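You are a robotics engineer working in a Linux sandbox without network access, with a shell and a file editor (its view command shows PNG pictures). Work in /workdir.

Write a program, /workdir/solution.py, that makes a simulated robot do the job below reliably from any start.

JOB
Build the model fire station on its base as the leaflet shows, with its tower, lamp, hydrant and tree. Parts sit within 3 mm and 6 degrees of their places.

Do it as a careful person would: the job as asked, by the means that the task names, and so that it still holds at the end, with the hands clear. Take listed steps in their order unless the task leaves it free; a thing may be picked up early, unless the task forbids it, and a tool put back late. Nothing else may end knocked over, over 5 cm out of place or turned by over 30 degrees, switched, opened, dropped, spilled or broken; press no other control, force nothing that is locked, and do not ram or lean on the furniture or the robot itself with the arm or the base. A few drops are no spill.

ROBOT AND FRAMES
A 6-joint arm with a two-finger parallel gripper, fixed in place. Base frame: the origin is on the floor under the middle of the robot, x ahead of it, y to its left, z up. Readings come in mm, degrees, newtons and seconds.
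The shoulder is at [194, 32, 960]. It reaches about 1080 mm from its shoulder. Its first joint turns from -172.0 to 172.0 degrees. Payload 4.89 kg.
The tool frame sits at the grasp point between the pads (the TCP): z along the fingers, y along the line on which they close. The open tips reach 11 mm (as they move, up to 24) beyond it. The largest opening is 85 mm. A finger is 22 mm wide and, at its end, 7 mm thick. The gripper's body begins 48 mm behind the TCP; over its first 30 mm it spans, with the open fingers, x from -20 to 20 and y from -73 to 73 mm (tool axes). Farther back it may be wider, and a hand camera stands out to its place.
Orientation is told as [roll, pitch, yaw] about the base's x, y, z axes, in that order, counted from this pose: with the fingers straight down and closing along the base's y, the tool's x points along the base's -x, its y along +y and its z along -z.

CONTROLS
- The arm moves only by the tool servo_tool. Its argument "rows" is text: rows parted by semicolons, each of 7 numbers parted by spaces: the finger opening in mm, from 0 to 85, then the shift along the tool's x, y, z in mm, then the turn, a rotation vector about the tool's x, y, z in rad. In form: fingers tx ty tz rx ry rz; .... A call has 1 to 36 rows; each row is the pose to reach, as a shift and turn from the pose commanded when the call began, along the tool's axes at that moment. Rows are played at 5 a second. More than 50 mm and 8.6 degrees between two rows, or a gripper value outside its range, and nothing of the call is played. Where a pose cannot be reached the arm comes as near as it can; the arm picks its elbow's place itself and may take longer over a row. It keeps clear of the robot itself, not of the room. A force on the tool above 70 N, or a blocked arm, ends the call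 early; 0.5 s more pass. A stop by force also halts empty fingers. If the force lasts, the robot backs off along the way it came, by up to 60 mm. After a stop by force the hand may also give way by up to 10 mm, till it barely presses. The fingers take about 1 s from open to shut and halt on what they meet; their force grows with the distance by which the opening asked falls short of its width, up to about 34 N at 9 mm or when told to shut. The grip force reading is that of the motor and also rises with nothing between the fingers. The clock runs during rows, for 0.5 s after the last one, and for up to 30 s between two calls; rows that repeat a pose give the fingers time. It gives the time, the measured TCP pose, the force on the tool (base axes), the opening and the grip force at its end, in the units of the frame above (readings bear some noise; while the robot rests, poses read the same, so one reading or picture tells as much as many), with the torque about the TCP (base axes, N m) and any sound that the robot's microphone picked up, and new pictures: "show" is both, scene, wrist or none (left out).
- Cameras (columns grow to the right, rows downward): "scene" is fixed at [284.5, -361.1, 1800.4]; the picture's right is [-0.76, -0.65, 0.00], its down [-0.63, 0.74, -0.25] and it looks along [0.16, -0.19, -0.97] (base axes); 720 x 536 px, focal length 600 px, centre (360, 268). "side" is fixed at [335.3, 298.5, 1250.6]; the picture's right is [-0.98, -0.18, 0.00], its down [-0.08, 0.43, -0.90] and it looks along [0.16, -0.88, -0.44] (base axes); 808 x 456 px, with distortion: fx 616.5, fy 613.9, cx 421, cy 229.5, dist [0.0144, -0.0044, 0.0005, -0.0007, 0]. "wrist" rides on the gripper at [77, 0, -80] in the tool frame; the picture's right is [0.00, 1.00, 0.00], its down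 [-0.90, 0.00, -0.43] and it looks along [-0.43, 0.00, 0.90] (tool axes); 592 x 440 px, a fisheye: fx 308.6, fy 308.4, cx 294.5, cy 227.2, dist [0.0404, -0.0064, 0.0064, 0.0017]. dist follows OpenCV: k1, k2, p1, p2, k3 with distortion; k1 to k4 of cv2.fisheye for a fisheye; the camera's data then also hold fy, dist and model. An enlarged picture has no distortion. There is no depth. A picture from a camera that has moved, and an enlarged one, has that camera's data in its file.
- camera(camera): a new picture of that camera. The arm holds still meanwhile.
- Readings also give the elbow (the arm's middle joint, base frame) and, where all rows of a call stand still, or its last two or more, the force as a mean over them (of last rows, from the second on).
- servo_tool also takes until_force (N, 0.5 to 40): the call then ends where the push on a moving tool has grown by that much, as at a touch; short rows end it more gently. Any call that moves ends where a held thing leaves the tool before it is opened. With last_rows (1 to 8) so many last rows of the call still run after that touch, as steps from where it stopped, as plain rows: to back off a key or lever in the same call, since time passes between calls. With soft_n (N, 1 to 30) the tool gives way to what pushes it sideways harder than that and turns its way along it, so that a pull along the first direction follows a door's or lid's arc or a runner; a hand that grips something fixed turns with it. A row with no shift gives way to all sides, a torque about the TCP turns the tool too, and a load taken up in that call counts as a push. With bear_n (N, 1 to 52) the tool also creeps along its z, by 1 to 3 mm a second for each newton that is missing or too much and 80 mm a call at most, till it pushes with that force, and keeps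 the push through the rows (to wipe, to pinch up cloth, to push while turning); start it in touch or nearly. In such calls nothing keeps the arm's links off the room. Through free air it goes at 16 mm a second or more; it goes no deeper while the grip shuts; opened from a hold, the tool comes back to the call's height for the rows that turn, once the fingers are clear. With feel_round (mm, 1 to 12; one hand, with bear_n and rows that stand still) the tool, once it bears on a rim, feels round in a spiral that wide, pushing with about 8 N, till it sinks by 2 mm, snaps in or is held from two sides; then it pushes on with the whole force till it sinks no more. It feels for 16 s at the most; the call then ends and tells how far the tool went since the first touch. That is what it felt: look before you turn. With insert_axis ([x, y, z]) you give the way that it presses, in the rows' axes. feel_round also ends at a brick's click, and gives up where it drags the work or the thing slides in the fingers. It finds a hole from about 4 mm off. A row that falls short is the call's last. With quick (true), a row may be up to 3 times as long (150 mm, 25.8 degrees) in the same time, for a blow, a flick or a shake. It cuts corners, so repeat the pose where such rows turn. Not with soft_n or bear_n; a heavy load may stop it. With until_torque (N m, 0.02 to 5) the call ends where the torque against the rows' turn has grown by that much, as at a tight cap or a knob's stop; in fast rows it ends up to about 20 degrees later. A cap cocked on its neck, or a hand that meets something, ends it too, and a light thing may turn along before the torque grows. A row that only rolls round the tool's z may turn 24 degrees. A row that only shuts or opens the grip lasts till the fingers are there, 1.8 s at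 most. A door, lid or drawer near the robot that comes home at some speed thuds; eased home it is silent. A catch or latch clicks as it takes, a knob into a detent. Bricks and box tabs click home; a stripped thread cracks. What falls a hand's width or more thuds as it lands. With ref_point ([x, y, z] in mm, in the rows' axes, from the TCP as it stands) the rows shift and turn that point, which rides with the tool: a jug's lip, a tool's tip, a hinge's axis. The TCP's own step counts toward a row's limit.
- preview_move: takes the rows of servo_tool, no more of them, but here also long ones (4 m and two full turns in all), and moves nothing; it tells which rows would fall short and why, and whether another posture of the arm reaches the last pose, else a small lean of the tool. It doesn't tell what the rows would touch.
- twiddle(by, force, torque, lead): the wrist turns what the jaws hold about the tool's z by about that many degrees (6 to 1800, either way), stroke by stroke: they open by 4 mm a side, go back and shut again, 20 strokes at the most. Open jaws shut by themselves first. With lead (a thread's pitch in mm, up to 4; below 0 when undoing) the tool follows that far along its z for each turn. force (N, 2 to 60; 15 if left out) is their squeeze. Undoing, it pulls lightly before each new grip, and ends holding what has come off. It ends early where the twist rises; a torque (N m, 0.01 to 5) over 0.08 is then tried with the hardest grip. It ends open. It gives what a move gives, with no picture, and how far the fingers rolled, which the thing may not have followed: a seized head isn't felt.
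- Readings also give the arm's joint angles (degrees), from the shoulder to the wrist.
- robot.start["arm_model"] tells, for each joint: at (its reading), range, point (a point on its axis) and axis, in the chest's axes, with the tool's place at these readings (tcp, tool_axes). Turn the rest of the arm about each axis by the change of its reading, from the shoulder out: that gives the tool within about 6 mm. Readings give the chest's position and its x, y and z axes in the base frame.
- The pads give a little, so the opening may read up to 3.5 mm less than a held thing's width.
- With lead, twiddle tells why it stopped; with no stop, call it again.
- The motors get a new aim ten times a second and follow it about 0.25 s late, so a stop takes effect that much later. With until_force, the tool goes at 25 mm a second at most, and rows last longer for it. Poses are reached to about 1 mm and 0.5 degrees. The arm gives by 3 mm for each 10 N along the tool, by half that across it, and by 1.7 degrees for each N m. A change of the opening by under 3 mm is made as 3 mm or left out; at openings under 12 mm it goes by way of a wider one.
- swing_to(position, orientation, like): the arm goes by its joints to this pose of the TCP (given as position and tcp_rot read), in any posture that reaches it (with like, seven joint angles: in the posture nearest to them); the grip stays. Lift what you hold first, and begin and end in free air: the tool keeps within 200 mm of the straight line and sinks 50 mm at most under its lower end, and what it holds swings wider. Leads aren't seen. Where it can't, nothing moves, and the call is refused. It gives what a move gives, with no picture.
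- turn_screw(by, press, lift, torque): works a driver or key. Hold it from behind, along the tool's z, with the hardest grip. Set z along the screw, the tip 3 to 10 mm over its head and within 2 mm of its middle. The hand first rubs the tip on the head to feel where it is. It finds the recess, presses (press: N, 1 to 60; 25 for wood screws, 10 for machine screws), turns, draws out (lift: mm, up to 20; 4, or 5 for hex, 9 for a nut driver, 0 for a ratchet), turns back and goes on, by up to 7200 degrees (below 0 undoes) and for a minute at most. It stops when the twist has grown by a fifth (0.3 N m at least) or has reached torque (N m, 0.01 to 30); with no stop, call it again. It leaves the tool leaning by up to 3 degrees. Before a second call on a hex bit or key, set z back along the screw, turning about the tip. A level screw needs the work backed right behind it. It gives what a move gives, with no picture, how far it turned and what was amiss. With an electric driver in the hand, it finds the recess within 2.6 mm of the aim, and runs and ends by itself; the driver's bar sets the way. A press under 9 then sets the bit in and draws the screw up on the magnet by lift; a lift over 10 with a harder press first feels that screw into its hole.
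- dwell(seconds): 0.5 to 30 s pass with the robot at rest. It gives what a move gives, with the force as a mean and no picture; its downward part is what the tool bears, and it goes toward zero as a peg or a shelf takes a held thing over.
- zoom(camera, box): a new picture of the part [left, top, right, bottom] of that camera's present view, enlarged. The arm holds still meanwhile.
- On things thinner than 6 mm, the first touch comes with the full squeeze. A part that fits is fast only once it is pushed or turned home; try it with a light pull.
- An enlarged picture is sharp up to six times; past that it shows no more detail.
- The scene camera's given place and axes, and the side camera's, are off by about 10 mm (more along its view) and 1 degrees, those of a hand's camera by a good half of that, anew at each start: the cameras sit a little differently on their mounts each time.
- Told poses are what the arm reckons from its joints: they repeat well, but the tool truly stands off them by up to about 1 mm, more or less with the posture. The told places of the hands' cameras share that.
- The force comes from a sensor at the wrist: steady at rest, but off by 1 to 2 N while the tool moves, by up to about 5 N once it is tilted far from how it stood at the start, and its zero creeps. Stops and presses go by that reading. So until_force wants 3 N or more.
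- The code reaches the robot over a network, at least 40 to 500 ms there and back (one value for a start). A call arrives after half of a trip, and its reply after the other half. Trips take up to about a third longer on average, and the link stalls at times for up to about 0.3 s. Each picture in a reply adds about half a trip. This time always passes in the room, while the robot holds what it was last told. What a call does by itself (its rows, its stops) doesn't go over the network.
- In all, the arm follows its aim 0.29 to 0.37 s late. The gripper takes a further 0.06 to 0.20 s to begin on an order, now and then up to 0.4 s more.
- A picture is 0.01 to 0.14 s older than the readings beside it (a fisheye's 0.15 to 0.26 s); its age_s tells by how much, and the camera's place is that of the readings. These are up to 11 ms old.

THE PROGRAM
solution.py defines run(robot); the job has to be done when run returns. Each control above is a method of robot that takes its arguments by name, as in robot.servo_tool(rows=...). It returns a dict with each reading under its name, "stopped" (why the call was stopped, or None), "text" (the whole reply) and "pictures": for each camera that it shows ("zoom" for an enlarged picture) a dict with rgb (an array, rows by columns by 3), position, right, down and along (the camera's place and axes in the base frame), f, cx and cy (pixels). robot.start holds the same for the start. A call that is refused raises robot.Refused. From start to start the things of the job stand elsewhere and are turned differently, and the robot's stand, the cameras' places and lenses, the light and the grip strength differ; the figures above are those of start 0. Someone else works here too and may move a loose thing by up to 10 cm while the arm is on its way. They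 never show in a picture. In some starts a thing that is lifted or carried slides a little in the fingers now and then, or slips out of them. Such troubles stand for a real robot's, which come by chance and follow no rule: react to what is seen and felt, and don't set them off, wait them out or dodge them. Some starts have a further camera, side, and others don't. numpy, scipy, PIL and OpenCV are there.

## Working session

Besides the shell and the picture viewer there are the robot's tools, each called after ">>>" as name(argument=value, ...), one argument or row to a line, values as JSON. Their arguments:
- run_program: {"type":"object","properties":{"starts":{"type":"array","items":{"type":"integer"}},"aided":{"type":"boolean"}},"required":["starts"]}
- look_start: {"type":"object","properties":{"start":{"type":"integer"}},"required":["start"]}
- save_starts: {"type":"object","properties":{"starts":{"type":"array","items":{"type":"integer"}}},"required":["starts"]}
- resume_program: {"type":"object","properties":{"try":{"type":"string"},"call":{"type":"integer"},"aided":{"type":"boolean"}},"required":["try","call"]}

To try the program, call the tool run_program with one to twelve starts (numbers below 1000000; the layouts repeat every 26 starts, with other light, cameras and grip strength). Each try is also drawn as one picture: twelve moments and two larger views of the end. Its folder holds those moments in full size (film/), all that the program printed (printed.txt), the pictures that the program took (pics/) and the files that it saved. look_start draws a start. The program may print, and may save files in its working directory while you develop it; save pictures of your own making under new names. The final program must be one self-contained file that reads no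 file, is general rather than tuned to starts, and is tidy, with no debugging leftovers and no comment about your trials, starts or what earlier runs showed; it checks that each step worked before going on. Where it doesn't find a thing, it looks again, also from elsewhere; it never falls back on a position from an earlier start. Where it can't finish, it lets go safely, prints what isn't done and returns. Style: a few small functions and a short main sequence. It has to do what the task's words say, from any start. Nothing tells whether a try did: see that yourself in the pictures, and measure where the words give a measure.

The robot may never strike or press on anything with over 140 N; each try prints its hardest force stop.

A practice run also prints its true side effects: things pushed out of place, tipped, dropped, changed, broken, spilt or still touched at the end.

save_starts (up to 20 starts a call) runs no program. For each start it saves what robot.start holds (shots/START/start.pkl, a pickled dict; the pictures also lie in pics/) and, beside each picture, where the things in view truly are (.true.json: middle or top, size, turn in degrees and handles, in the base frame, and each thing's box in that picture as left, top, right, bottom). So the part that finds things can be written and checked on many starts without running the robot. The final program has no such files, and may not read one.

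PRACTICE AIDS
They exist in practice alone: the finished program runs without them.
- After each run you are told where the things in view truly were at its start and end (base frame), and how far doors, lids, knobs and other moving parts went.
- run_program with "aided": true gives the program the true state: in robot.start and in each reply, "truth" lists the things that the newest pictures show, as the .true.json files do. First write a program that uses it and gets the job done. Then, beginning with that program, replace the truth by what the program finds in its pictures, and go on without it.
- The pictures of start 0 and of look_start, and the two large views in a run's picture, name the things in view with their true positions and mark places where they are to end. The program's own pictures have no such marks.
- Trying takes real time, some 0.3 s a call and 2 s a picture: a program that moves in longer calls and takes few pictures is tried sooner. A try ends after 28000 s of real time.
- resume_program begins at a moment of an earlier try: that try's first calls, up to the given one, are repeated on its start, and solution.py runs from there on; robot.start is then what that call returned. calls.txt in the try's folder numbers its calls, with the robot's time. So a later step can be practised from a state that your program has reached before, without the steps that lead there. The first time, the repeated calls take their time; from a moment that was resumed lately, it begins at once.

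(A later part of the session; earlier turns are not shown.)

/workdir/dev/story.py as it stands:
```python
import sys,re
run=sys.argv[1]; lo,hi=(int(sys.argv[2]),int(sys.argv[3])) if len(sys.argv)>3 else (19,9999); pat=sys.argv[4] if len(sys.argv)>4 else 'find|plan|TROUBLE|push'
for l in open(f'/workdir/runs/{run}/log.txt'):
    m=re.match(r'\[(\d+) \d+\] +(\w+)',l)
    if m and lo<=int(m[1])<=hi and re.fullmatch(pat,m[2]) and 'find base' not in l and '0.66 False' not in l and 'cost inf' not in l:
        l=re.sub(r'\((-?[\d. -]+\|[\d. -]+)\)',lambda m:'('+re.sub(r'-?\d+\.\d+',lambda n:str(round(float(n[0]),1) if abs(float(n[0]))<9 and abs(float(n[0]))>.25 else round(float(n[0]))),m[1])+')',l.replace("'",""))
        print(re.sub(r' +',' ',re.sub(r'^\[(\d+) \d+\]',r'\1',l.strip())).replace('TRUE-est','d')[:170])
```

View /tmp/m.png

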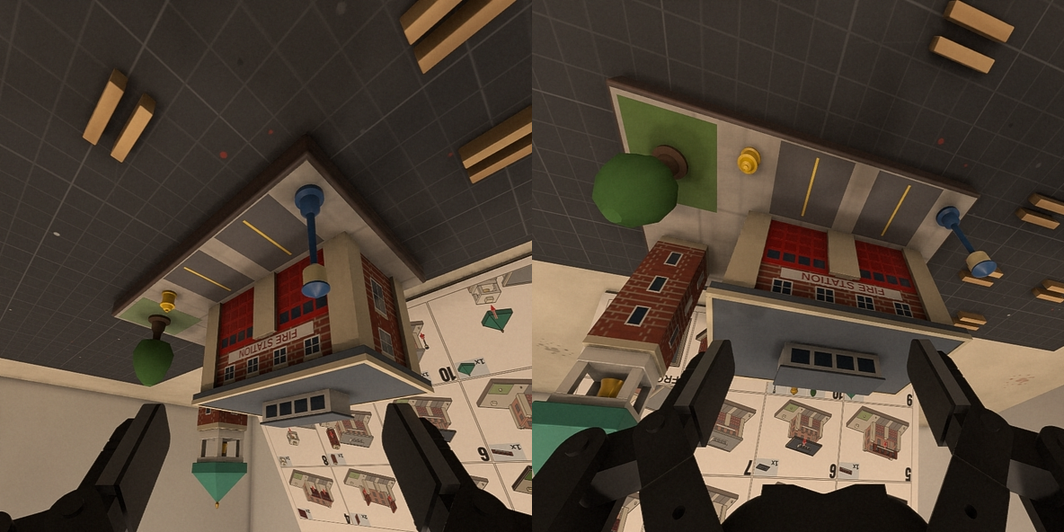

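>>> run_program(
  starts=[299,294,300,301,302,303,304,305,306,307,308,309],
  aided=true,
)

```text
start 299: the program ran to its end; ended at 2048 s after 621 calls; force stops 0; side effects: none; picture: runs/041_start299/film.png
truly, at the start (base frame, mm): diorama base middle [700.0, -446.0, 803.0], turned -90.0 degrees; long brick wall middle [773.0, -201.0, 790.0], turned -90.0 degrees; short brick wall middle [698.0, -246.0, 790.0], turned -90.0 degrees; short brick wall middle [698.0, -146.0, 790.0], turned -90.0 degrees; red bay door middle [621.0, -246.0, 774.0], turned -90.0 degrees; red bay door middle [621.0, -146.0, 774.0], turned -90.0 degrees; name wall middle [548.0, -381.0, 764.0], turned -90.0 degrees; station roof middle [719.0, -692.0, 761.0], turned 94.0 degrees; hose tower middle [533.0, -541.0, 803.0], turned -133.0 degrees; belfry middle [483.0, -727.0, 767.0], turned 29.0 degrees; green spire middle [595.0, -784.0, 765.0], turned 33.0 degrees; street lamp middle [663.0, -190.0, 782.0], turned -142.0 degrees; hydrant middle [572.0, -431.0, 757.0], turned -139.0 degrees; model tree middle [619.0, -661.0, 783.0], turned -175.0 degrees; black work board middle [642.0, -446.0, 749.0], turned -90.0 degrees
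truly, at the end (base frame, mm): diorama base middle [700.0, -446.0, 803.0], turned -90.0 degrees; long brick wall middle [763.0, -411.0, 810.0], turned -90.0 degrees; short brick wall middle [724.0, -341.0, 810.0], turned 0.0 degrees; short brick wall middle [698.0, -143.0, 790.0], turned -90.0 degrees; red bay door middle [686.0, -376.0, 794.0], turned -90.0 degrees; red bay door middle [686.0, -446.0, 794.0], turned -90.0 degrees; name wall middle [686.0, -411.0, 836.0], turned -90.0 degrees; station roof middle [724.0, -411.0, 865.0], turned 90.0 degrees; hose tower middle [742.0, -538.0, 823.0], turned -90.0 degrees; belfry middle [742.0, -538.0, 891.0], turned 90.0 degrees; green spire middle [742.0, -538.0, 920.0], turned 90.0 degrees; street lamp middle [641.0, -334.0, 802.0], turned 13.0 degrees; hydrant middle [638.0, -490.0, 777.0], turned 176.0 degrees; model tree middle [656.0, -542.0, 803.0], turned -90.0 degrees; black work board middle [642.0, -446.0, 749.0], turned -90.0 degrees; leaflet middle [964.0, -477.0, 873.0], turned -87.0 degrees
Looking again: the right wall is not where it was
Looking again: the right wall is not where it was
Looking again: the right wall is not where it was
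Looking again: the right wall is not where it was
GIVEN UP right wall
Looking again: the right wall is not where it was
Looking again: the name wall is not where it was
Looking again: the name wall is not where it was
Looking again: the lamp is not where it was
Looking again: the lamp is not where it was
Not done: nothing

start 294: the program ran to its end; ended at 1091 s after 420 calls; force stops 0; side effects: none; picture: runs/041_start294/film.png
truly, at the start (base frame, mm): diorama base middle [697.0, -397.0, 803.0], turned -90.0 degrees; long brick wall middle [769.0, -152.0, 790.0], turned -90.0 degrees; short brick wall middle [694.0, -197.0, 790.0], turned -90.0 degrees; short brick wall middle [694.0, -97.0, 790.0], turned -90.0 degrees; red bay door middle [617.0, -197.0, 774.0], turned -90.0 degrees; red bay door middle [617.0, -97.0, 774.0], turned -90.0 degrees; name wall middle [544.0, -332.0, 764.0], turned -90.0 degrees; station roof middle [750.0, -736.0, 761.0], turned -175.0 degrees; hose tower middle [470.0, -537.0, 803.0], turned 6.0 degrees; belfry middle [619.0, -771.0, 767.0], turned -137.0 degrees; green spire middle [631.0, -609.0, 765.0], turned 82.0 degrees; street lamp middle [507.0, -221.0, 782.0], turned 60.0 degrees; hydrant middle [579.0, -437.0, 757.0], turned -127.0 degrees; model tree middle [538.0, -491.0, 783.0], turned -55.0 degrees
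truly, at the end (base frame, mm): diorama base middle [697.0, -397.0, 803.0], turned -90.0 degrees; long brick wall middle [759.0, -362.0, 810.0], turned -90.0 degrees; short brick wall middle [721.0, -292.0, 810.0], turned 0.0 degrees; short brick wall middle [720.0, -432.0, 810.0], turned 0.0 degrees; red bay door middle [682.0, -326.0, 794.0], turned -90.0 degrees; red bay door middle [682.0, -397.0, 794.0], turned -90.0 degrees; name wall middle [682.0, -362.0, 836.0], turned -90.0 degrees; station roof middle [720.0, -362.0, 865.0], turned -90.0 degrees; hose tower middle [739.0, -489.0, 823.0], turned 0.0 degrees; belfry middle [740.0, -489.0, 891.0], turned -90.0 degrees; green spire middle [740.0, -490.0, 920.0], turned 90.0 degrees; street lamp middle [637.0, -285.0, 802.0], turned 78.0 degrees; hydrant middle [635.0, -441.0, 777.0], turned -170.0 degrees; model tree middle [653.0, -493.0, 803.0], turned 59.0 degrees; black work board middle [639.0, -397.0, 749.0], turned -90.0 degrees; leaflet middle [952.0, -346.0, 873.0], turned -82.0 degrees
Not done: nothing

start 300: the program ran to its end; ended at 954 s after 412 calls; force stops 0; side effects: none; picture: runs/041_start300/film.png
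truly, at the start (base frame, mm): diorama base middle [597.0, -347.0, 803.0], turned -90.0 degrees; long brick wall middle [669.0, -102.0, 790.0], turned -90.0 degrees; short brick wall middle [594.0, -147.0, 790.0], turned -90.0 degrees; short brick wall middle [594.0, -47.0, 790.0], turned -90.0 degrees; red bay door middle [517.0, -147.0, 774.0], turned -90.0 degrees; red bay door middle [517.0, -47.0, 774.0], turned -90.0 degrees; name wall middle [444.0, -282.0, 764.0], turned -90.0 degrees; station roof middle [704.0, -644.0, 761.0], turned -14.0 degrees; hose tower middle [556.0, -533.0, 803.0], turned 32.0 degrees; belfry middle [480.0, -383.0, 767.0], turned 66.0 degrees; green spire middle [454.0, -457.0, 765.0], turned 77.0 degrees; street lamp middle [360.0, -527.0, 774.0], turned -64.0 degrees; hydrant middle [408.0, -285.0, 757.0], turned 159.0 degrees; model tree middle [423.0, -649.0, 783.0], turned 112.0 degrees; black work board middle [539.0, -347.0, 749.0], turned -90.0 degrees
truly, at the end (base frame, mm): diorama base middle [597.0, -346.0, 803.0], turned -91.0 degrees; long brick wall middle [660.0, -312.0, 810.0], turned -91.0 degrees; short brick wall middle [620.0, -382.0, 810.0], turned -1.0 degrees; short brick wall middle [624.0, -242.0, 810.0], turned -1.0 degrees; red bay door middle [584.0, -276.0, 794.0], turned -91.0 degrees; red bay door middle [583.0, -346.0, 794.0], turned -91.0 degrees; name wall middle [583.0, -311.0, 836.0], turned -91.0 degrees; station roof middle [621.0, -311.0, 865.0], turned -91.0 degrees; hose tower middle [638.0, -439.0, 823.0], turned 89.0 degrees; belfry middle [637.0, -439.0, 891.0], turned -1.0 degrees; green spire middle [637.0, -439.0, 920.0], turned 89.0 degrees; street lamp middle [540.0, -233.0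, 802.0], turned -27.0 degrees; hydrant middle [534.0, -389.0, 777.0], turned 129.0 degrees; model tree middle [551.0, -441.0, 803.0], turned -82.0 degrees; black work board middle [539.0, -347.0, 749.0], turned -90.0 degrees; leaflet middle [853.0, -254.0, 873.0], turned -93.0 degrees
Not done: nothing

start 301: the program ran to its end; ended at 1306 s after 498 calls; force stops 0; side effects: none; picture: runs/041_start301/film.png
truly, at the start (base frame, mm): diorama base middle [601.0, -385.0, 803.0], turned -90.0 degrees; long brick wall middle [674.0, -141.0, 790.0], turned -90.0 degrees; short brick wall middle [599.0, -185.0, 790.0], turned -90.0 degrees; short brick wall middle [599.0, -85.0, 790.0], turned -90.0 degrees; red bay door middle [522.0, -185.0, 774.0], turned -90.0 degrees; red bay door middle [522.0, -85.0, 774.0], turned -90.0 degrees; name wall middle [448.0, -320.0, 764.0], turned -90.0 degrees; station roof middle [705.0, -704.0, 761.0], turned 174.0 degrees; hose tower middle [395.0, -734.0, 803.0], turned 124.0 degrees; belfry middle [509.0, -720.0, 767.0], turned 108.0 degrees; green spire middle [537.0, -644.0, 765.0], turned 29.0 degrees; street lamp middle [388.0, -528.0, 782.0], turned -78.0 degrees; hydrant middle [363.0, -388.0, 749.0], turned -161.0 degrees; model tree middle [454.0, -480.0, 783.0], turned 24.0 degrees; black work board middle [543.0, -385.0, 749.0], turned -90.0 degrees
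truly, at the end (base frame, mm): diorama base middle [601.0, -386.0, 803.0], turned -90.0 degrees; long brick wall middle [663.0, -351.0, 810.0], turned -90.0 degrees; short brick wall middle [624.0, -280.0, 810.0], turned 0.0 degrees; short brick wall middle [624.0, -420.0, 810.0], turned 0.0 degrees; red bay door middle [586.0, -316.0, 794.0], turned 90.0 degrees; red bay door middle [586.0, -386.0, 794.0], turned -90.0 degrees; name wall middle [586.0, -351.0, 836.0], turned -90.0 degrees; station roof middle [624.0, -351.0, 865.0], turned 90.0 degrees; hose tower middle [642.0, -478.0, 823.0], turned 180.0 degrees; belfry middle [642.0, -478.0, 891.0], turned 0.0 degrees; green spire middle [643.0, -478.0, 920.0], turned 0.0 degrees; street lamp middle [541.0, -273.0, 802.0], turned -59.0 degrees; hydrant middle [538.0, -429.0, 777.0], turned -176.0 degrees; model tree middle [556.0, -481.0, 803.0], turned 76.0 degrees; black work board middle [543.0, -385.0, 749.0], turned -90.0 degrees; leaflet middle [869.0, -364.0, 873.0], turned -96.0 degrees
Looking again: the left door does not go down onto its place
Not done: nothing

start 302: the program ran to its end; ended at 1185 s after 460 calls; force stops 0; side effects: none; picture: runs/041_start302/film.png
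truly, at the start (base frame, mm): diorama base middle [656.0, -356.0, 803.0], turned 77.0 degrees; long brick wall middle [719.0, -102.0, 790.0], turned -90.0 degrees; short brick wall middle [644.0, -147.0, 790.0], turned -90.0 degrees; short brick wall middle [644.0, -47.0, 790.0], turned -90.0 degrees; red bay door middle [567.0, -147.0, 774.0], turned -90.0 degrees; red bay door middle [567.0, -47.0, 774.0], turned -90.0 degrees; name wall middle [494.0, -282.0, 764.0], turned -90.0 degrees; station roof middle [734.0, -675.0, 761.0], turned 5.0 degrees; hose tower middle [498.0, -712.0, 803.0], turned 111.0 degrees; belfry middle [561.0, -597.0, 767.0], turned -179.0 degrees; green spire middle [409.0, -490.0, 763.0], turned 33.0 degrees; street lamp middle [470.0, -186.0, 782.0], turned 125.0 degrees; hydrant middle [409.0, -293.0, 746.0], turned 90.0 degrees; model tree middle [402.0, -610.0, 775.0], turned -98.0 degrees
truly, at the end (base frame, mm): diorama base middle [656.0, -356.0, 803.0], turned 77.0 degrees; long brick wall middle [588.0, -376.0, 810.0], turned -103.0 degrees; short brick wall middle [610.0, -453.0, 810.0], turned -13.0 degrees; short brick wall middle [641.0, -317.0, 810.0], turned -13.0 degrees; red bay door middle [655.0, -427.0, 794.0], turned -103.0 degrees; red bay door middle [671.0, -359.0, 794.0], turned -103.0 degrees; name wall middle [663.0, -394.0, 836.0], turned -103.0 degrees; station roof middle [625.0, -384.0, 865.0], turned -103.0 degrees; hose tower middle [636.0, -257.0, 823.0], turned 167.0 degrees; belfry middle [636.0, -257.0, 891.0], turned -103.0 degrees; green spire middle [636.0, -257.0, 920.0], turned 77.0 degrees; street lamp middle [689.0, -478.0, 802.0], turned 103.0 degrees; hydrant middle [727.0, -327.0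, 777.0], turned -40.0 degrees; model tree middle [721.0, -272.0, 803.0], turned 58.0 degrees; black work board middle [589.0, -347.0, 749.0], turned -90.0 degrees; leaflet middle [895.0, -373.0, 873.0], turned -87.0 degrees
Not done: nothing

start 303: the program ran to its end; ended at 1995 s after 684 calls; force stops 0; side effects: none; picture: runs/041_start303/film.png
truly, at the start (base frame, mm): diorama base middle [597.0, -397.0, 803.0], turned -90.0 degrees; long brick wall middle [669.0, -152.0, 790.0], turned -90.0 degrees; short brick wall middle [594.0, -197.0, 790.0], turned -90.0 degrees; short brick wall middle [594.0, -97.0, 790.0], turned -90.0 degrees; red bay door middle [517.0, -197.0, 774.0], turned -90.0 degrees; red bay door middle [517.0, -97.0, 774.0], turned -90.0 degrees; name wall middle [444.0, -332.0, 764.0], turned -90.0 degrees; station roof middle [622.0, -696.0, 761.0], turned 105.0 degrees; hose tower middle [480.0, -649.0, 803.0], turned -140.0 degrees; belfry middle [385.0, -585.0, 767.0], turned 162.0 degrees; green spire middle [356.0, -696.0, 763.0], turned 157.0 degrees; street lamp middle [375.0, -531.0, 782.0], turned -168.0 degrees; hydrant middle [362.0, -497.0, 749.0], turned 96.0 degrees; model tree middle [391.0, -381.0, 783.0], turned -68.0 degrees; black work board middle [539.0, -397.0, 749.0], turned -90.0 degrees
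truly, at the end (base frame, mm): diorama base middle [597.0, -397.0, 803.0], turned -90.0 degrees; long brick wall middle [632.0, -175.0, 762.0], turned -100.0 degrees; short brick wall middle [621.0, -292.0, 810.0], turned 0.0 degrees; short brick wall middle [621.0, -432.0, 810.0], turned 0.0 degrees; red bay door middle [582.0, -327.0, 794.0], turned -90.0 degrees; red bay door middle [582.0, -397.0, 794.0], turned -90.0 degrees; name wall middle [582.0, -362.0, 836.0], turned -90.0 degrees; station roof middle [621.0, -362.0, 865.0], turned 90.0 degrees; hose tower middle [640.0, -489.0, 823.0], turned -90.0 degrees; belfry middle [640.0, -488.0, 891.0], turned 180.0 degrees; green spire middle [640.0, -488.0, 920.0], turned 180.0 degrees; street lamp middle [537.0, -284.0, 802.0], turned -16.0 degrees; hydrant middle [535.0, -441.0, 777.0], turned -72.0 degrees; model tree middle [553.0, -493.0, 803.0], turned -64.0 degrees; black work board middle [539.0, -397.0, 749.0], turned -90.0 degrees; leaflet middle [858.0, -486.0, 873.0], turned -95.0 degrees
Looking again: the arm was stopped on its way, or lost what it held
Looking again: the fingers did not close on the name wall
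Looking again: the name wall is not where it was
Looking again: the name wall is not where it was
GIVEN UP long wall
Looking again: the fingers did not close on the name wall
Looking again: the left wall is not where it was
Looking again: the hydrant does not go down onto its place
Looking again: the hydrant is not where it was
Not done: nothing

start 304: the program ran to its end; ended at 1076 s after 423 calls; force stops 0; side effects: none; picture: runs/041_start304/film.png
truly, at the start (base frame, mm): diorama base middle [499.0, -452.0, 803.0], turned -90.0 degrees; long brick wall middle [572.0, -208.0, 790.0], turned -90.0 degrees; short brick wall middle [497.0, -252.0, 790.0], turned -90.0 degrees; short brick wall middle [497.0, -152.0, 790.0], turned -90.0 degrees; red bay door middle [420.0, -252.0, 774.0], turned -90.0 degrees; red bay door middle [420.0, -152.0, 774.0], turned -90.0 degrees; name wall middle [346.0, -386.0, 764.0], turned -90.0 degrees; station roof middle [597.0, -734.0, 761.0], turned -179.0 degrees; hose tower middle [287.0, -518.0, 803.0], turned 4.0 degrees; belfry middle [471.0, -680.0, 767.0], turned -107.0 degrees; green spire middle [275.0, -403.0, 765.0], turned -159.0 degrees; street lamp middle [341.0, -766.0, 782.0], turned 97.0 degrees; hydrant middle [464.0, -625.0, 757.0], turned -127.0 degrees; model tree middle [305.0, -624.0, 783.0], turned -17.0 degrees; leaflet middle [774.0, -380.0, 873.0], turned -82.0 degrees
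truly, at the end (base frame, mm): diorama base middle [499.0, -452.0, 803.0], turned -90.0 degrees; long brick wall middle [561.0, -418.0, 810.0], turned -90.0 degrees; short brick wall middle [523.0, -348.0, 810.0], turned 0.0 degrees; short brick wall middle [522.0, -488.0, 810.0], turned 0.0 degrees; red bay door middle [484.0, -382.0, 794.0], turned -90.0 degrees; red bay door middle [484.0, -452.0, 794.0], turned -90.0 degrees; name wall middle [484.0, -417.0, 836.0], turned -90.0 degrees; station roof middle [523.0, -417.0, 865.0], turned 90.0 degrees; hose tower middle [540.0, -544.0, 823.0], turned 180.0 degrees; belfry middle [540.0, -545.0, 891.0], turned 180.0 degrees; green spire middle [540.0, -545.0, 920.0], turned -90.0 degrees; street lamp middle [439.0, -340.0, 802.0], turned -165.0 degrees; hydrant middle [436.0, -496.0, 777.0], turned -170.0 degrees; model tree middle [454.0, -548.0, 803.0], turned -132.0 degrees; black work board middle [441.0, -452.0, 749.0], turned -90.0 degrees; leaflet middle [774.0, -380.0, 873.0], turned -82.0 degrees
Not done: nothing

start 305: the program ran to its end; ended at 1018 s after 418 calls; force stops 0; side effects: none; picture: runs/041_start305/film.png
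truly, at the start (base frame, mm): diorama base middle [491.0, -577.0, 803.0], turned -90.0 degrees; long brick wall middle [563.0, -332.0, 790.0], turned -90.0 degrees; short brick wall middle [488.0, -377.0, 790.0], turned -90.0 degrees; short brick wall middle [488.0, -277.0, 790.0], turned -90.0 degrees; red bay door middle [411.0, -377.0, 774.0], turned -90.0 degrees; red bay door middle [411.0, -277.0, 774.0], turned -90.0 degrees; name wall middle [338.0, -512.0, 764.0], turned -90.0 degrees; station roof middle [505.0, -926.0, 761.0], turned 85.0 degrees; hose tower middle [376.0, -917.0, 803.0], turned 14.0 degrees; belfry middle [394.0, -795.0, 767.0], turned 126.0 degrees; green spire middle [257.0, -770.0, 764.0], turned 133.0 degrees; street lamp middle [312.0, -293.0, 782.0], turned -10.0 degrees; hydrant middle [384.0, -543.0, 757.0], turned -33.0 degrees; model tree middle [460.0, -768.0, 783.0], turned -3.0 degrees
truly, at the end (base frame, mm): diorama base middle [491.0, -577.0, 803.0], turned -90.0 degrees; long brick wall middle [554.0, -542.0, 810.0], turned -90.0 degrees; short brick wall middle [515.0, -472.0, 810.0], turned 0.0 degrees; short brick wall middle [515.0, -612.0, 810.0], turned 0.0 degrees; red bay door middle [476.0, -507.0, 794.0], turned -90.0 degrees; red bay door middle [476.0, -577.0, 794.0], turned -90.0 degrees; name wall middle [476.0, -542.0, 836.0], turned -90.0 degrees; station roof middle [515.0, -542.0, 865.0], turned 90.0 degrees; hose tower middle [534.0, -669.0, 823.0], turned 90.0 degrees; belfry middle [533.0, -669.0, 891.0], turned -180.0 degrees; green spire middle [533.0, -670.0, 920.0], turned -180.0 degrees; street lamp middle [431.0, -466.0, 802.0], turned 82.0 degrees; hydrant middle [430.0, -621.0,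 777.0], turned -38.0 degrees; model tree middle [448.0, -673.0, 803.0], turned 24.0 degrees; black work board middle [433.0, -577.0, 749.0], turned -90.0 degrees; leaflet middle [765.0, -559.0, 873.0], turned -99.0 degrees
Not done: nothing

start 306: the program ran to its end; ended at 1083 s after 416 calls; force stops 0; side effects: none; picture: runs/041_start306/film.png
truly, at the start (base frame, mm): diorama base middle [598.0, -445.0, 803.0], turned -91.0 degrees; long brick wall middle [672.0, -201.0, 790.0], turned -91.0 degrees; short brick wall middle [597.0, -245.0, 790.0], turned -91.0 degrees; short brick wall middle [598.0, -145.0, 790.0], turned -91.0 degrees; red bay door middle [520.0, -244.0, 774.0], turned -91.0 degrees; red bay door middle [521.0, -144.0, 774.0], turned -91.0 degrees; name wall middle [446.0, -379.0, 764.0], turned -91.0 degrees; station roof middle [611.0, -758.0, 761.0], turned -78.0 degrees; hose tower middle [502.0, -819.0, 803.0], turned 101.0 degrees; belfry middle [356.0, -754.0, 765.0], turned 66.0 degrees; green spire middle [392.0, -573.0, 765.0], turned 179.0 degrees; street lamp middle [466.0, -757.0, 782.0], turned 90.0 degrees; hydrant middle [492.0, -320.0, 757.0], turned 49.0 degrees; model tree middle [377.0, -637.0, 783.0], turned 105.0 degrees; black work board middle [540.0, -444.0, 749.0], turned -91.0 degrees
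truly, at the end (base frame, mm): diorama base middle [598.0, -445.0, 803.0], turned -91.0 degrees; long brick wall middle [660.0, -411.0, 810.0], turned -91.0 degrees; short brick wall middle [623.0, -341.0, 810.0], turned -1.0 degrees; short brick wall middle [621.0, -480.0, 810.0], turned -1.0 degrees; red bay door middle [584.0, -375.0, 794.0], turned -91.0 degrees; red bay door middle [583.0, -445.0, 794.0], turned -91.0 degrees; name wall middle [584.0, -410.0, 836.0], turned -91.0 degrees; station roof middle [622.0, -411.0, 865.0], turned -91.0 degrees; hose tower middle [639.0, -538.0, 823.0], turned 89.0 degrees; belfry middle [639.0, -538.0, 891.0], turned -1.0 degrees; green spire middle [639.0, -538.0, 920.0], turned 180.0 degrees; street lamp middle [539.0, -333.0, 802.0], turned 133.0 degrees; hydrant middle [536.0, -489.0, 777.0], turned 19.0 degrees; model tree middle [553.0, -541.0, 803.0], turned 95.0 degrees; black work board middle [540.0, -445.0, 749.0], turned -91.0 degrees; leaflet middle [863.0, -523.0, 873.0], turned -85.0 degrees
Not done: nothing

start 307: the program ran to its end; ended at 1136 s after 418 calls; force stops 0; side effects: none; picture: runs/041_start307/film.png
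truly, at the start (base frame, mm): diorama base middle [483.0, -430.0, 803.0], turned -89.0 degrees; long brick wall middle [552.0, -184.0, 790.0], turned -89.0 degrees; short brick wall middle [478.0, -230.0, 790.0], turned -89.0 degrees; short brick wall middle [476.0, -130.0, 790.0], turned -89.0 degrees; red bay door middle [401.0, -230.0, 774.0], turned -89.0 degrees; red bay door middle [399.0, -130.0, 774.0], turned -89.0 degrees; name wall middle [329.0, -366.0, 764.0], turned -89.0 degrees; station roof middle [527.0, -679.0, 761.0], turned -86.0 degrees; hose tower middle [310.0, -568.0, 803.0], turned -57.0 degrees; belfry middle [318.0, -486.0, 767.0], turned -78.0 degrees; green spire middle [415.0, -754.0, 765.0], turned -73.0 degrees; street lamp middle [446.0, -240.0, 782.0], turned 150.0 degrees; hydrant middle [420.0, -585.0, 757.0], turned -91.0 degrees; model tree middle [301.0, -634.0, 783.0], turned 13.0 degrees; black work board middle [425.0, -430.0, 749.0], turned -89.0 degrees
truly, at the end (base frame, mm): diorama base middle [483.0, -430.0, 803.0], turned -89.0 degrees; long brick wall middle [544.0, -394.0, 810.0], turned -89.0 degrees; short brick wall middle [505.0, -324.0, 810.0], turned 1.0 degrees; short brick wall middle [506.0, -464.0, 810.0], turned 1.0 degrees; red bay door middle [467.0, -360.0, 794.0], turned 91.0 degrees; red bay door middle [468.0, -430.0, 794.0], turned -89.0 degrees; name wall middle [467.0, -395.0, 836.0], turned -89.0 degrees; station roof middle [506.0, -395.0, 865.0], turned -89.0 degrees; hose tower middle [526.0, -521.0, 823.0], turned 1.0 degrees; belfry middle [526.0, -521.0, 891.0], turned 0.0 degrees; green spire middle [525.0, -522.0, 920.0], turned -180.0 degrees; street lamp middle [421.0,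 -318.0, 802.0], turned -73.0 degrees; hydrant middle [421.0, -474.0, 777.0], turned 150.0 degrees; model tree middle [440.0, -526.0, 803.0], turned -118.0 degrees; black work board middle [425.0, -430.0, 749.0], turned -89.0 degrees; leaflet middle [763.0, -498.0, 873.0], turned -89.0 degrees
Not done: nothing

start 308: the program ran to its end; ended at 1130 s after 422 calls; force stops 0; side effects: none; picture: runs/041_start308/film.png
truly, at the start (base frame, mm): diorama base middle [558.0, -526.0, 803.0], turned -84.0 degrees; long brick wall middle [619.0, -302.0, 790.0], turned -90.0 degrees; short brick wall middle [544.0, -347.0, 790.0], turned -90.0 degrees; short brick wall middle [544.0, -247.0, 790.0], turned -90.0 degrees; red bay door middle [467.0, -347.0, 774.0], turned -90.0 degrees; red bay door middle [467.0, -247.0, 774.0], turned -90.0 degrees; name wall middle [394.0, -482.0, 764.0], turned -90.0 degrees; station roof middle [584.0, -870.0, 761.0], turned 79.0 degrees; hose tower middle [386.0, -786.0, 803.0], turned -24.0 degrees; belfry middle [474.0, -745.0, 767.0], turned 142.0 degrees; green spire middle [417.0, -899.0, 765.0], turned -173.0 degrees; street lamp middle [387.0, -385.0, 782.0], turned -28.0 degrees; hydrant middle [429.0, -554.0, 757.0], turned 23.0 degrees; model tree middle [429.0, -680.0, 783.0], turned 175.0 degrees
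truly, at the end (base frame, mm): diorama base middle [558.0, -526.0, 803.0], turned -84.0 degrees; long brick wall middle [617.0, -485.0, 810.0], turned -84.0 degrees; short brick wall middle [571.0, -419.0, 810.0], turned 6.0 degrees; short brick wall middle [585.0, -559.0, 810.0], turned 6.0 degrees; red bay door middle [537.0, -458.0, 794.0], turned -84.0 degrees; red bay door middle [543.0, -527.0, 794.0], turned -84.0 degrees; name wall middle [540.0, -493.0, 836.0], turned -84.0 degrees; station roof middle [578.0, -488.0, 865.0], turned 96.0 degrees; hose tower middle [609.0, -613.0, 823.0], turned 6.0 degrees; belfry middle [609.0, -613.0, 891.0], turned 96.0 degrees; green spire middle [608.0, -613.0, 920.0], turned -174.0 degrees; street lamp middle [487.0, -420.0, 802.0], turned 35.0 degrees; hydrant middle [501.0, -576.0, 777.0], turned -66.0 degrees; model tree middle [524.0, -626.0, 803.0], turned -175.0 degrees; black work board middle [489.0, -547.0, 749.0], turned -90.0 degrees; leaflet middle [797.0, -587.0, 873.0], turned -93.0 degrees
Looking again: the arm was stopped on its way, or lost what it held
Not done: nothing

start 309: the program ran to its end; ended at 1047 s after 411 calls; force stops 0; side effects: none; picture: runs/041_start309/film.png
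truly, at the start (base frame, mm): diorama base middle [646.0, -428.0, 803.0], turned -89.0 degrees; long brick wall middle [715.0, -182.0, 790.0], turned -89.0 degrees; short brick wall middle [641.0, -228.0, 790.0], turned -89.0 degrees; short brick wall middle [639.0, -128.0, 790.0], turned -89.0 degrees; red bay door middle [564.0, -229.0, 774.0], turned -89.0 degrees; red bay door middle [562.0, -129.0, 774.0], turned -89.0 degrees; name wall middle [492.0, -365.0, 764.0], turned -89.0 degrees; station roof middle [730.0, -710.0, 761.0], turned 6.0 degrees; hose tower middle [466.0, -511.0, 803.0], turned 4.0 degrees; belfry middle [496.0, -752.0, 767.0], turned 77.0 degrees; green spire middle [463.0, -574.0, 765.0], turned 93.0 degrees; street lamp middle [610.0, -636.0, 782.0], turned 17.0 degrees; hydrant middle [467.0, -305.0, 757.0], turned -145.0 degrees; model tree middle [424.0, -446.0, 783.0], turned 2.0 degrees
truly, at the end (base frame, mm): diorama base middle [646.0, -428.0, 803.0], turned -89.0 degrees; long brick wall middle [708.0, -392.0, 810.0], turned -89.0 degrees; short brick wall middle [668.0, -323.0, 810.0], turned 1.0 degrees; short brick wall middle [670.0, -463.0, 810.0], turned 1.0 degrees; red bay door middle [631.0, -428.0, 794.0], turned -89.0 degrees; red bay door middle [630.0, -359.0, 794.0], turned -89.0 degrees; name wall middle [631.0, -394.0, 836.0], turned -89.0 degrees; station roof middle [670.0, -393.0, 865.0], turned -89.0 degrees; hose tower middle [690.0, -520.0, 823.0], turned 91.0 degrees; belfry middle [690.0, -520.0, 891.0], turned 91.0 degrees; green spire middle [690.0, -520.0, 920.0], turned -179.0 degrees; street lamp middle [585.0, -317.0, 802.0], turned 110.0 degrees; hydrant middle [585.0, -473.0, 777.0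], turned 177.0 degrees; model tree middle [603.0, -525.0, 803.0], turned -177.0 degrees; black work board middle [588.0, -429.0, 749.0], turned -89.0 degrees; leaflet middle [907.0, -300.0, 873.0], turned -85.0 degrees
Not done: nothing
```

```bash
cd /workdir; python3 dev/story.py 041_start299 0 190 "right wall|name wall|TROUBLE|lamp" | cut -c1-150; echo; python3 dev/story.py 041_start303 22 200 "wall|TROUBLE|push" | cut -c1-150 | uniq -c | cut -c6- | head -60
```

```text
90 TROUBLE the right wall is not where it was []
111 TROUBLE the right wall is not where it was []
132 TROUBLE the right wall is not where it was []
153 TROUBLE the right wall is not where it was []
179 TROUBLE the right wall is not where it was []

 1 38 TROUBLE the arm was stopped on its way, or lost what it held [stopped in row 12: the held thing left t]
 1 69 TROUBLE the fingers did not close on the name wall []
 1 95 TROUBLE the name wall is not where it was []
 1 121 TROUBLE the name wall is not where it was []
 1 152 TROUBLE the fingers did not close on the name wall []
 1 178 TROUBLE the left wall is not where it was []
```

```bash
cd /workdir && cat dev/story.py; sq() { sed -E "s/'//g; s/([0-9])\.[0-9]{2}([ )])/\1\2/2g; s/TRUE-est/d/" | cut -c1-140; }; grep -v guess runs/041_start299/log.txt | grep -E "find (right|name) wall|find lamp" | head -32 | sq; echo; grep -v guess runs/041_start303/log.txt | awk -F'[][ ]' '$2>=38 && $2<=100' | grep -E "find.*wall|plan|push|measure|TROUBLE" | uniq | sq
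```

```text
import sys,re
run=sys.argv[1]; lo,hi=(int(sys.argv[2]),int(sys.argv[3])) if len(sys.argv)>3 else (19,9999); pat=sys.argv[4] if len(sys.argv)>4 else 'find|plan|TROUBLE|push'
for l in open(f'/workdir/runs/{run}/log.txt'):
    m=re.match(r'\[(\d+) \d+\] +(\w+)',l)
    if m and lo<=int(m[1])<=hi and re.fullmatch(pat,m[2]) and 'find base' not in l and '0.66 False' not in l and 'cost inf' not in l:
        l=re.sub(r'\((-?[\d. -]+\|[\d. -]+)\)',lambda m:'('+re.sub(r'-?\d+\.\d+',lambda n:str(round(float(n[0]),1) if abs(float(n[0]))<9 and abs(float(n[0]))>.25 else round(float(n[0]))),m[1])+')',l.replace("'",""))
        print(re.sub(r' +',' ',re.sub(r'^\[(\d+) \d+\]',r'\1',l.strip())).replace('TRUE-est','d')[:170])
[21 56] find right wall 4 0.67 ((536 -382 745 | -17 -2 -89), d [148.7 134.3   4.9] tilt 0)
[21 56] find name wall 4 0.71 ((693 -143 810 | 47 85 -40), d [-146.2 -221.8  -46.9] tilt 0)
[21 56] find lamp 4 0.73 ((662 -189 748 | 0 -0 39), d [ 0.3 -0.2 -0.4] tilt 0)
[86 244] find right wall 2 0.52 ((438 -309 922 | -141 -31 -112), d [267.8  -5.4 -84.5] tilt 0)
[90 261] find right wall 4 0.35 False
[103 301] find right wall 4 0.67 ((547 -338 777 | -95 77 173), d [176.9  39.4  33.2] tilt 0)
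[103 301] find name wall 4 0.66 False
[103 301] find name wall 4 0.55 False
[103 301] find name wall 4 0.35 False
[103 301] find name wall 4 0.30 ((699 -114 748 | -0 -0 -91), d [-1.513e+02 -2.669e+02  1.000e-01] tilt 0)
[107 341] find right wall 2 0.23 ((535 -437 790 | -91 70 -1), d [187.8  54.7  20.1] tilt 0)
[111 357] find right wall 4 0.35 False
[124 412] find right wall 4 0.66 False
[124 412] find name wall 4 0.66 False
[124 412] find right wall 4 0.55 False
[124 412] find name wall 4 0.55 False
[124 412] find right wall 4 0.44 ((721 -194 779 | -107 90 0), d [-11.1   8.5  10.5] tilt 0)
[124 412] find name wall 4 0.60 ((545 -374 767 | -4 16 -90), d [  1.1  -2.4 -18.6] tilt 0)
[128 453] find right wall 2 0.23 ((686 -197 779 | -81 90 0), d [ 5.4  9.8 10.4] tilt 0)
[132 476] find right wall 4 0.35 False
[145 523] find right wall 4 0.66 False
[145 523] find name wall 4 0.66 False
[145 523] find right wall 4 0.55 False
[145 523] find name wall 4 0.55 False
[145 523] find right wall 4 0.66 ((543 -343 760 | -15 36 -99), d [173.1  27.6  16.5] tilt 0)
[145 523] find name wall 4 0.35 False
[145 523] find name wall 4 0.29 ((699 -114 748 | -0 0 -91), d [-1.519e+02 -2.661e+02  1.000e-01] tilt 0)
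[149 563] find right wall 2 0.52 ((493 -356 870 | 42 34 -59), d [245.6  44.8 -85.7] tilt 0)
[153 580] find right wall 4 0.35 False
[166 621] find right wall 4 0.66 False
[166 621] find name wall 4 0.66 False
[166 621] find right wall 4 0.60 ((546 -440 778 | -95 73 -6), d [176.2  57.8  32.4] tilt 0)

[38 120] TROUBLE the arm was stopped on its way, or lost what it held [stopped in row 12: the held thing left t]
[51 149] find long wall 4 0.66 False
[51 149] find left wall 4 0.66 False
[51 149] find right wall 4 0.66 False
[51 149] find name wall 4 0.66 False
[51 149] find long wall 4 0.55 False
[51 149] find left wall 4 0.55 False
[51 149] find right wall 4 0.55 False
[51 149] find name wall 4 0.55 False
[51 149] find long wall 4 0.52 ((666 -179 759 | 71 7 -88), d [ 5.6  1.2 -0.8] tilt 72)
[51 149] find left wall 4 0.64 ((443 -372 773 | 15 41 100), d [138.3 147.  -13.8] tilt 9)
[51 149] find right wall 4 0.63 ((595 -96 745 | -9 -0 90), d [-1.1 -0.5  2.8] tilt 9)
[51 149] find name wall 4 0.35 False
[51 149] find name wall 4 0.58 ((647 -178 801 | 35 52 -55), d [-201.9 -139.5  -45.1] tilt 0)
[55 186] find long wall 2 0.39 ((667 -179 759 | 71 7 -88), d [ 5.4  0.9 -0.5] tilt 72)
[59 204] find long wall 4 0.40 ((665 -179 759 | 71 7 -88), d [ 6.9  0.7 -0.9] tilt 72)
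[59 204] plan long wall cost inf None
[59 204] plan long wall cost 12.8 ((39.66 10 41 | -90 0 -142), 85, (607 -16 810 | -0 90 0))
[59 204] plan name wall cost 5.5 ((-9.20 0 34 | 180 38 180), 30, (429 -16 747 | 0 0 -90))
[64 245] measure name wall (0.57 0 0 | -0 0 0) 0 d [-201.9 -139.5  -45.1] tilt 0
[69 260] TROUBLE the fingers did not close on the name wall []
[82 288] find left wall 4 0.66 False
[82 288] find left wall 4 0.55 False
[82 288] find left wall 4 0.42 ((444 -283 776 | -57 81 -145), d [142.3 127.7   9.9] tilt 9)
[86 316] find long wall 2 0.41 ((673 -178 757 | 71 7 -88), d [-1.1  0.3  1.6] tilt 72)
[90 336] find long wall 4 0.39 ((664 -179 759 | 71 7 -88), d [ 8.   0.8 -1.1] tilt 72)
[90 336] plan long wall cost inf None
[90 336] plan long wall cost 13.6 ((39.12 13 41 | -90 0 -135), 85, (607 -16 810 | -0 90 0))
[90 336] plan name wall cost 6.1 ((9.20 0 34 | 180 -38 180), 30, (429 -16 747 | 0 0 0))
[95 380] measure name wall (-0.29 -0 -0 | 0 -0 0) 0 d [-203.  -139.1  -45.1] tilt 0
[95 380] TROUBLE the name wall is not where it was []
```

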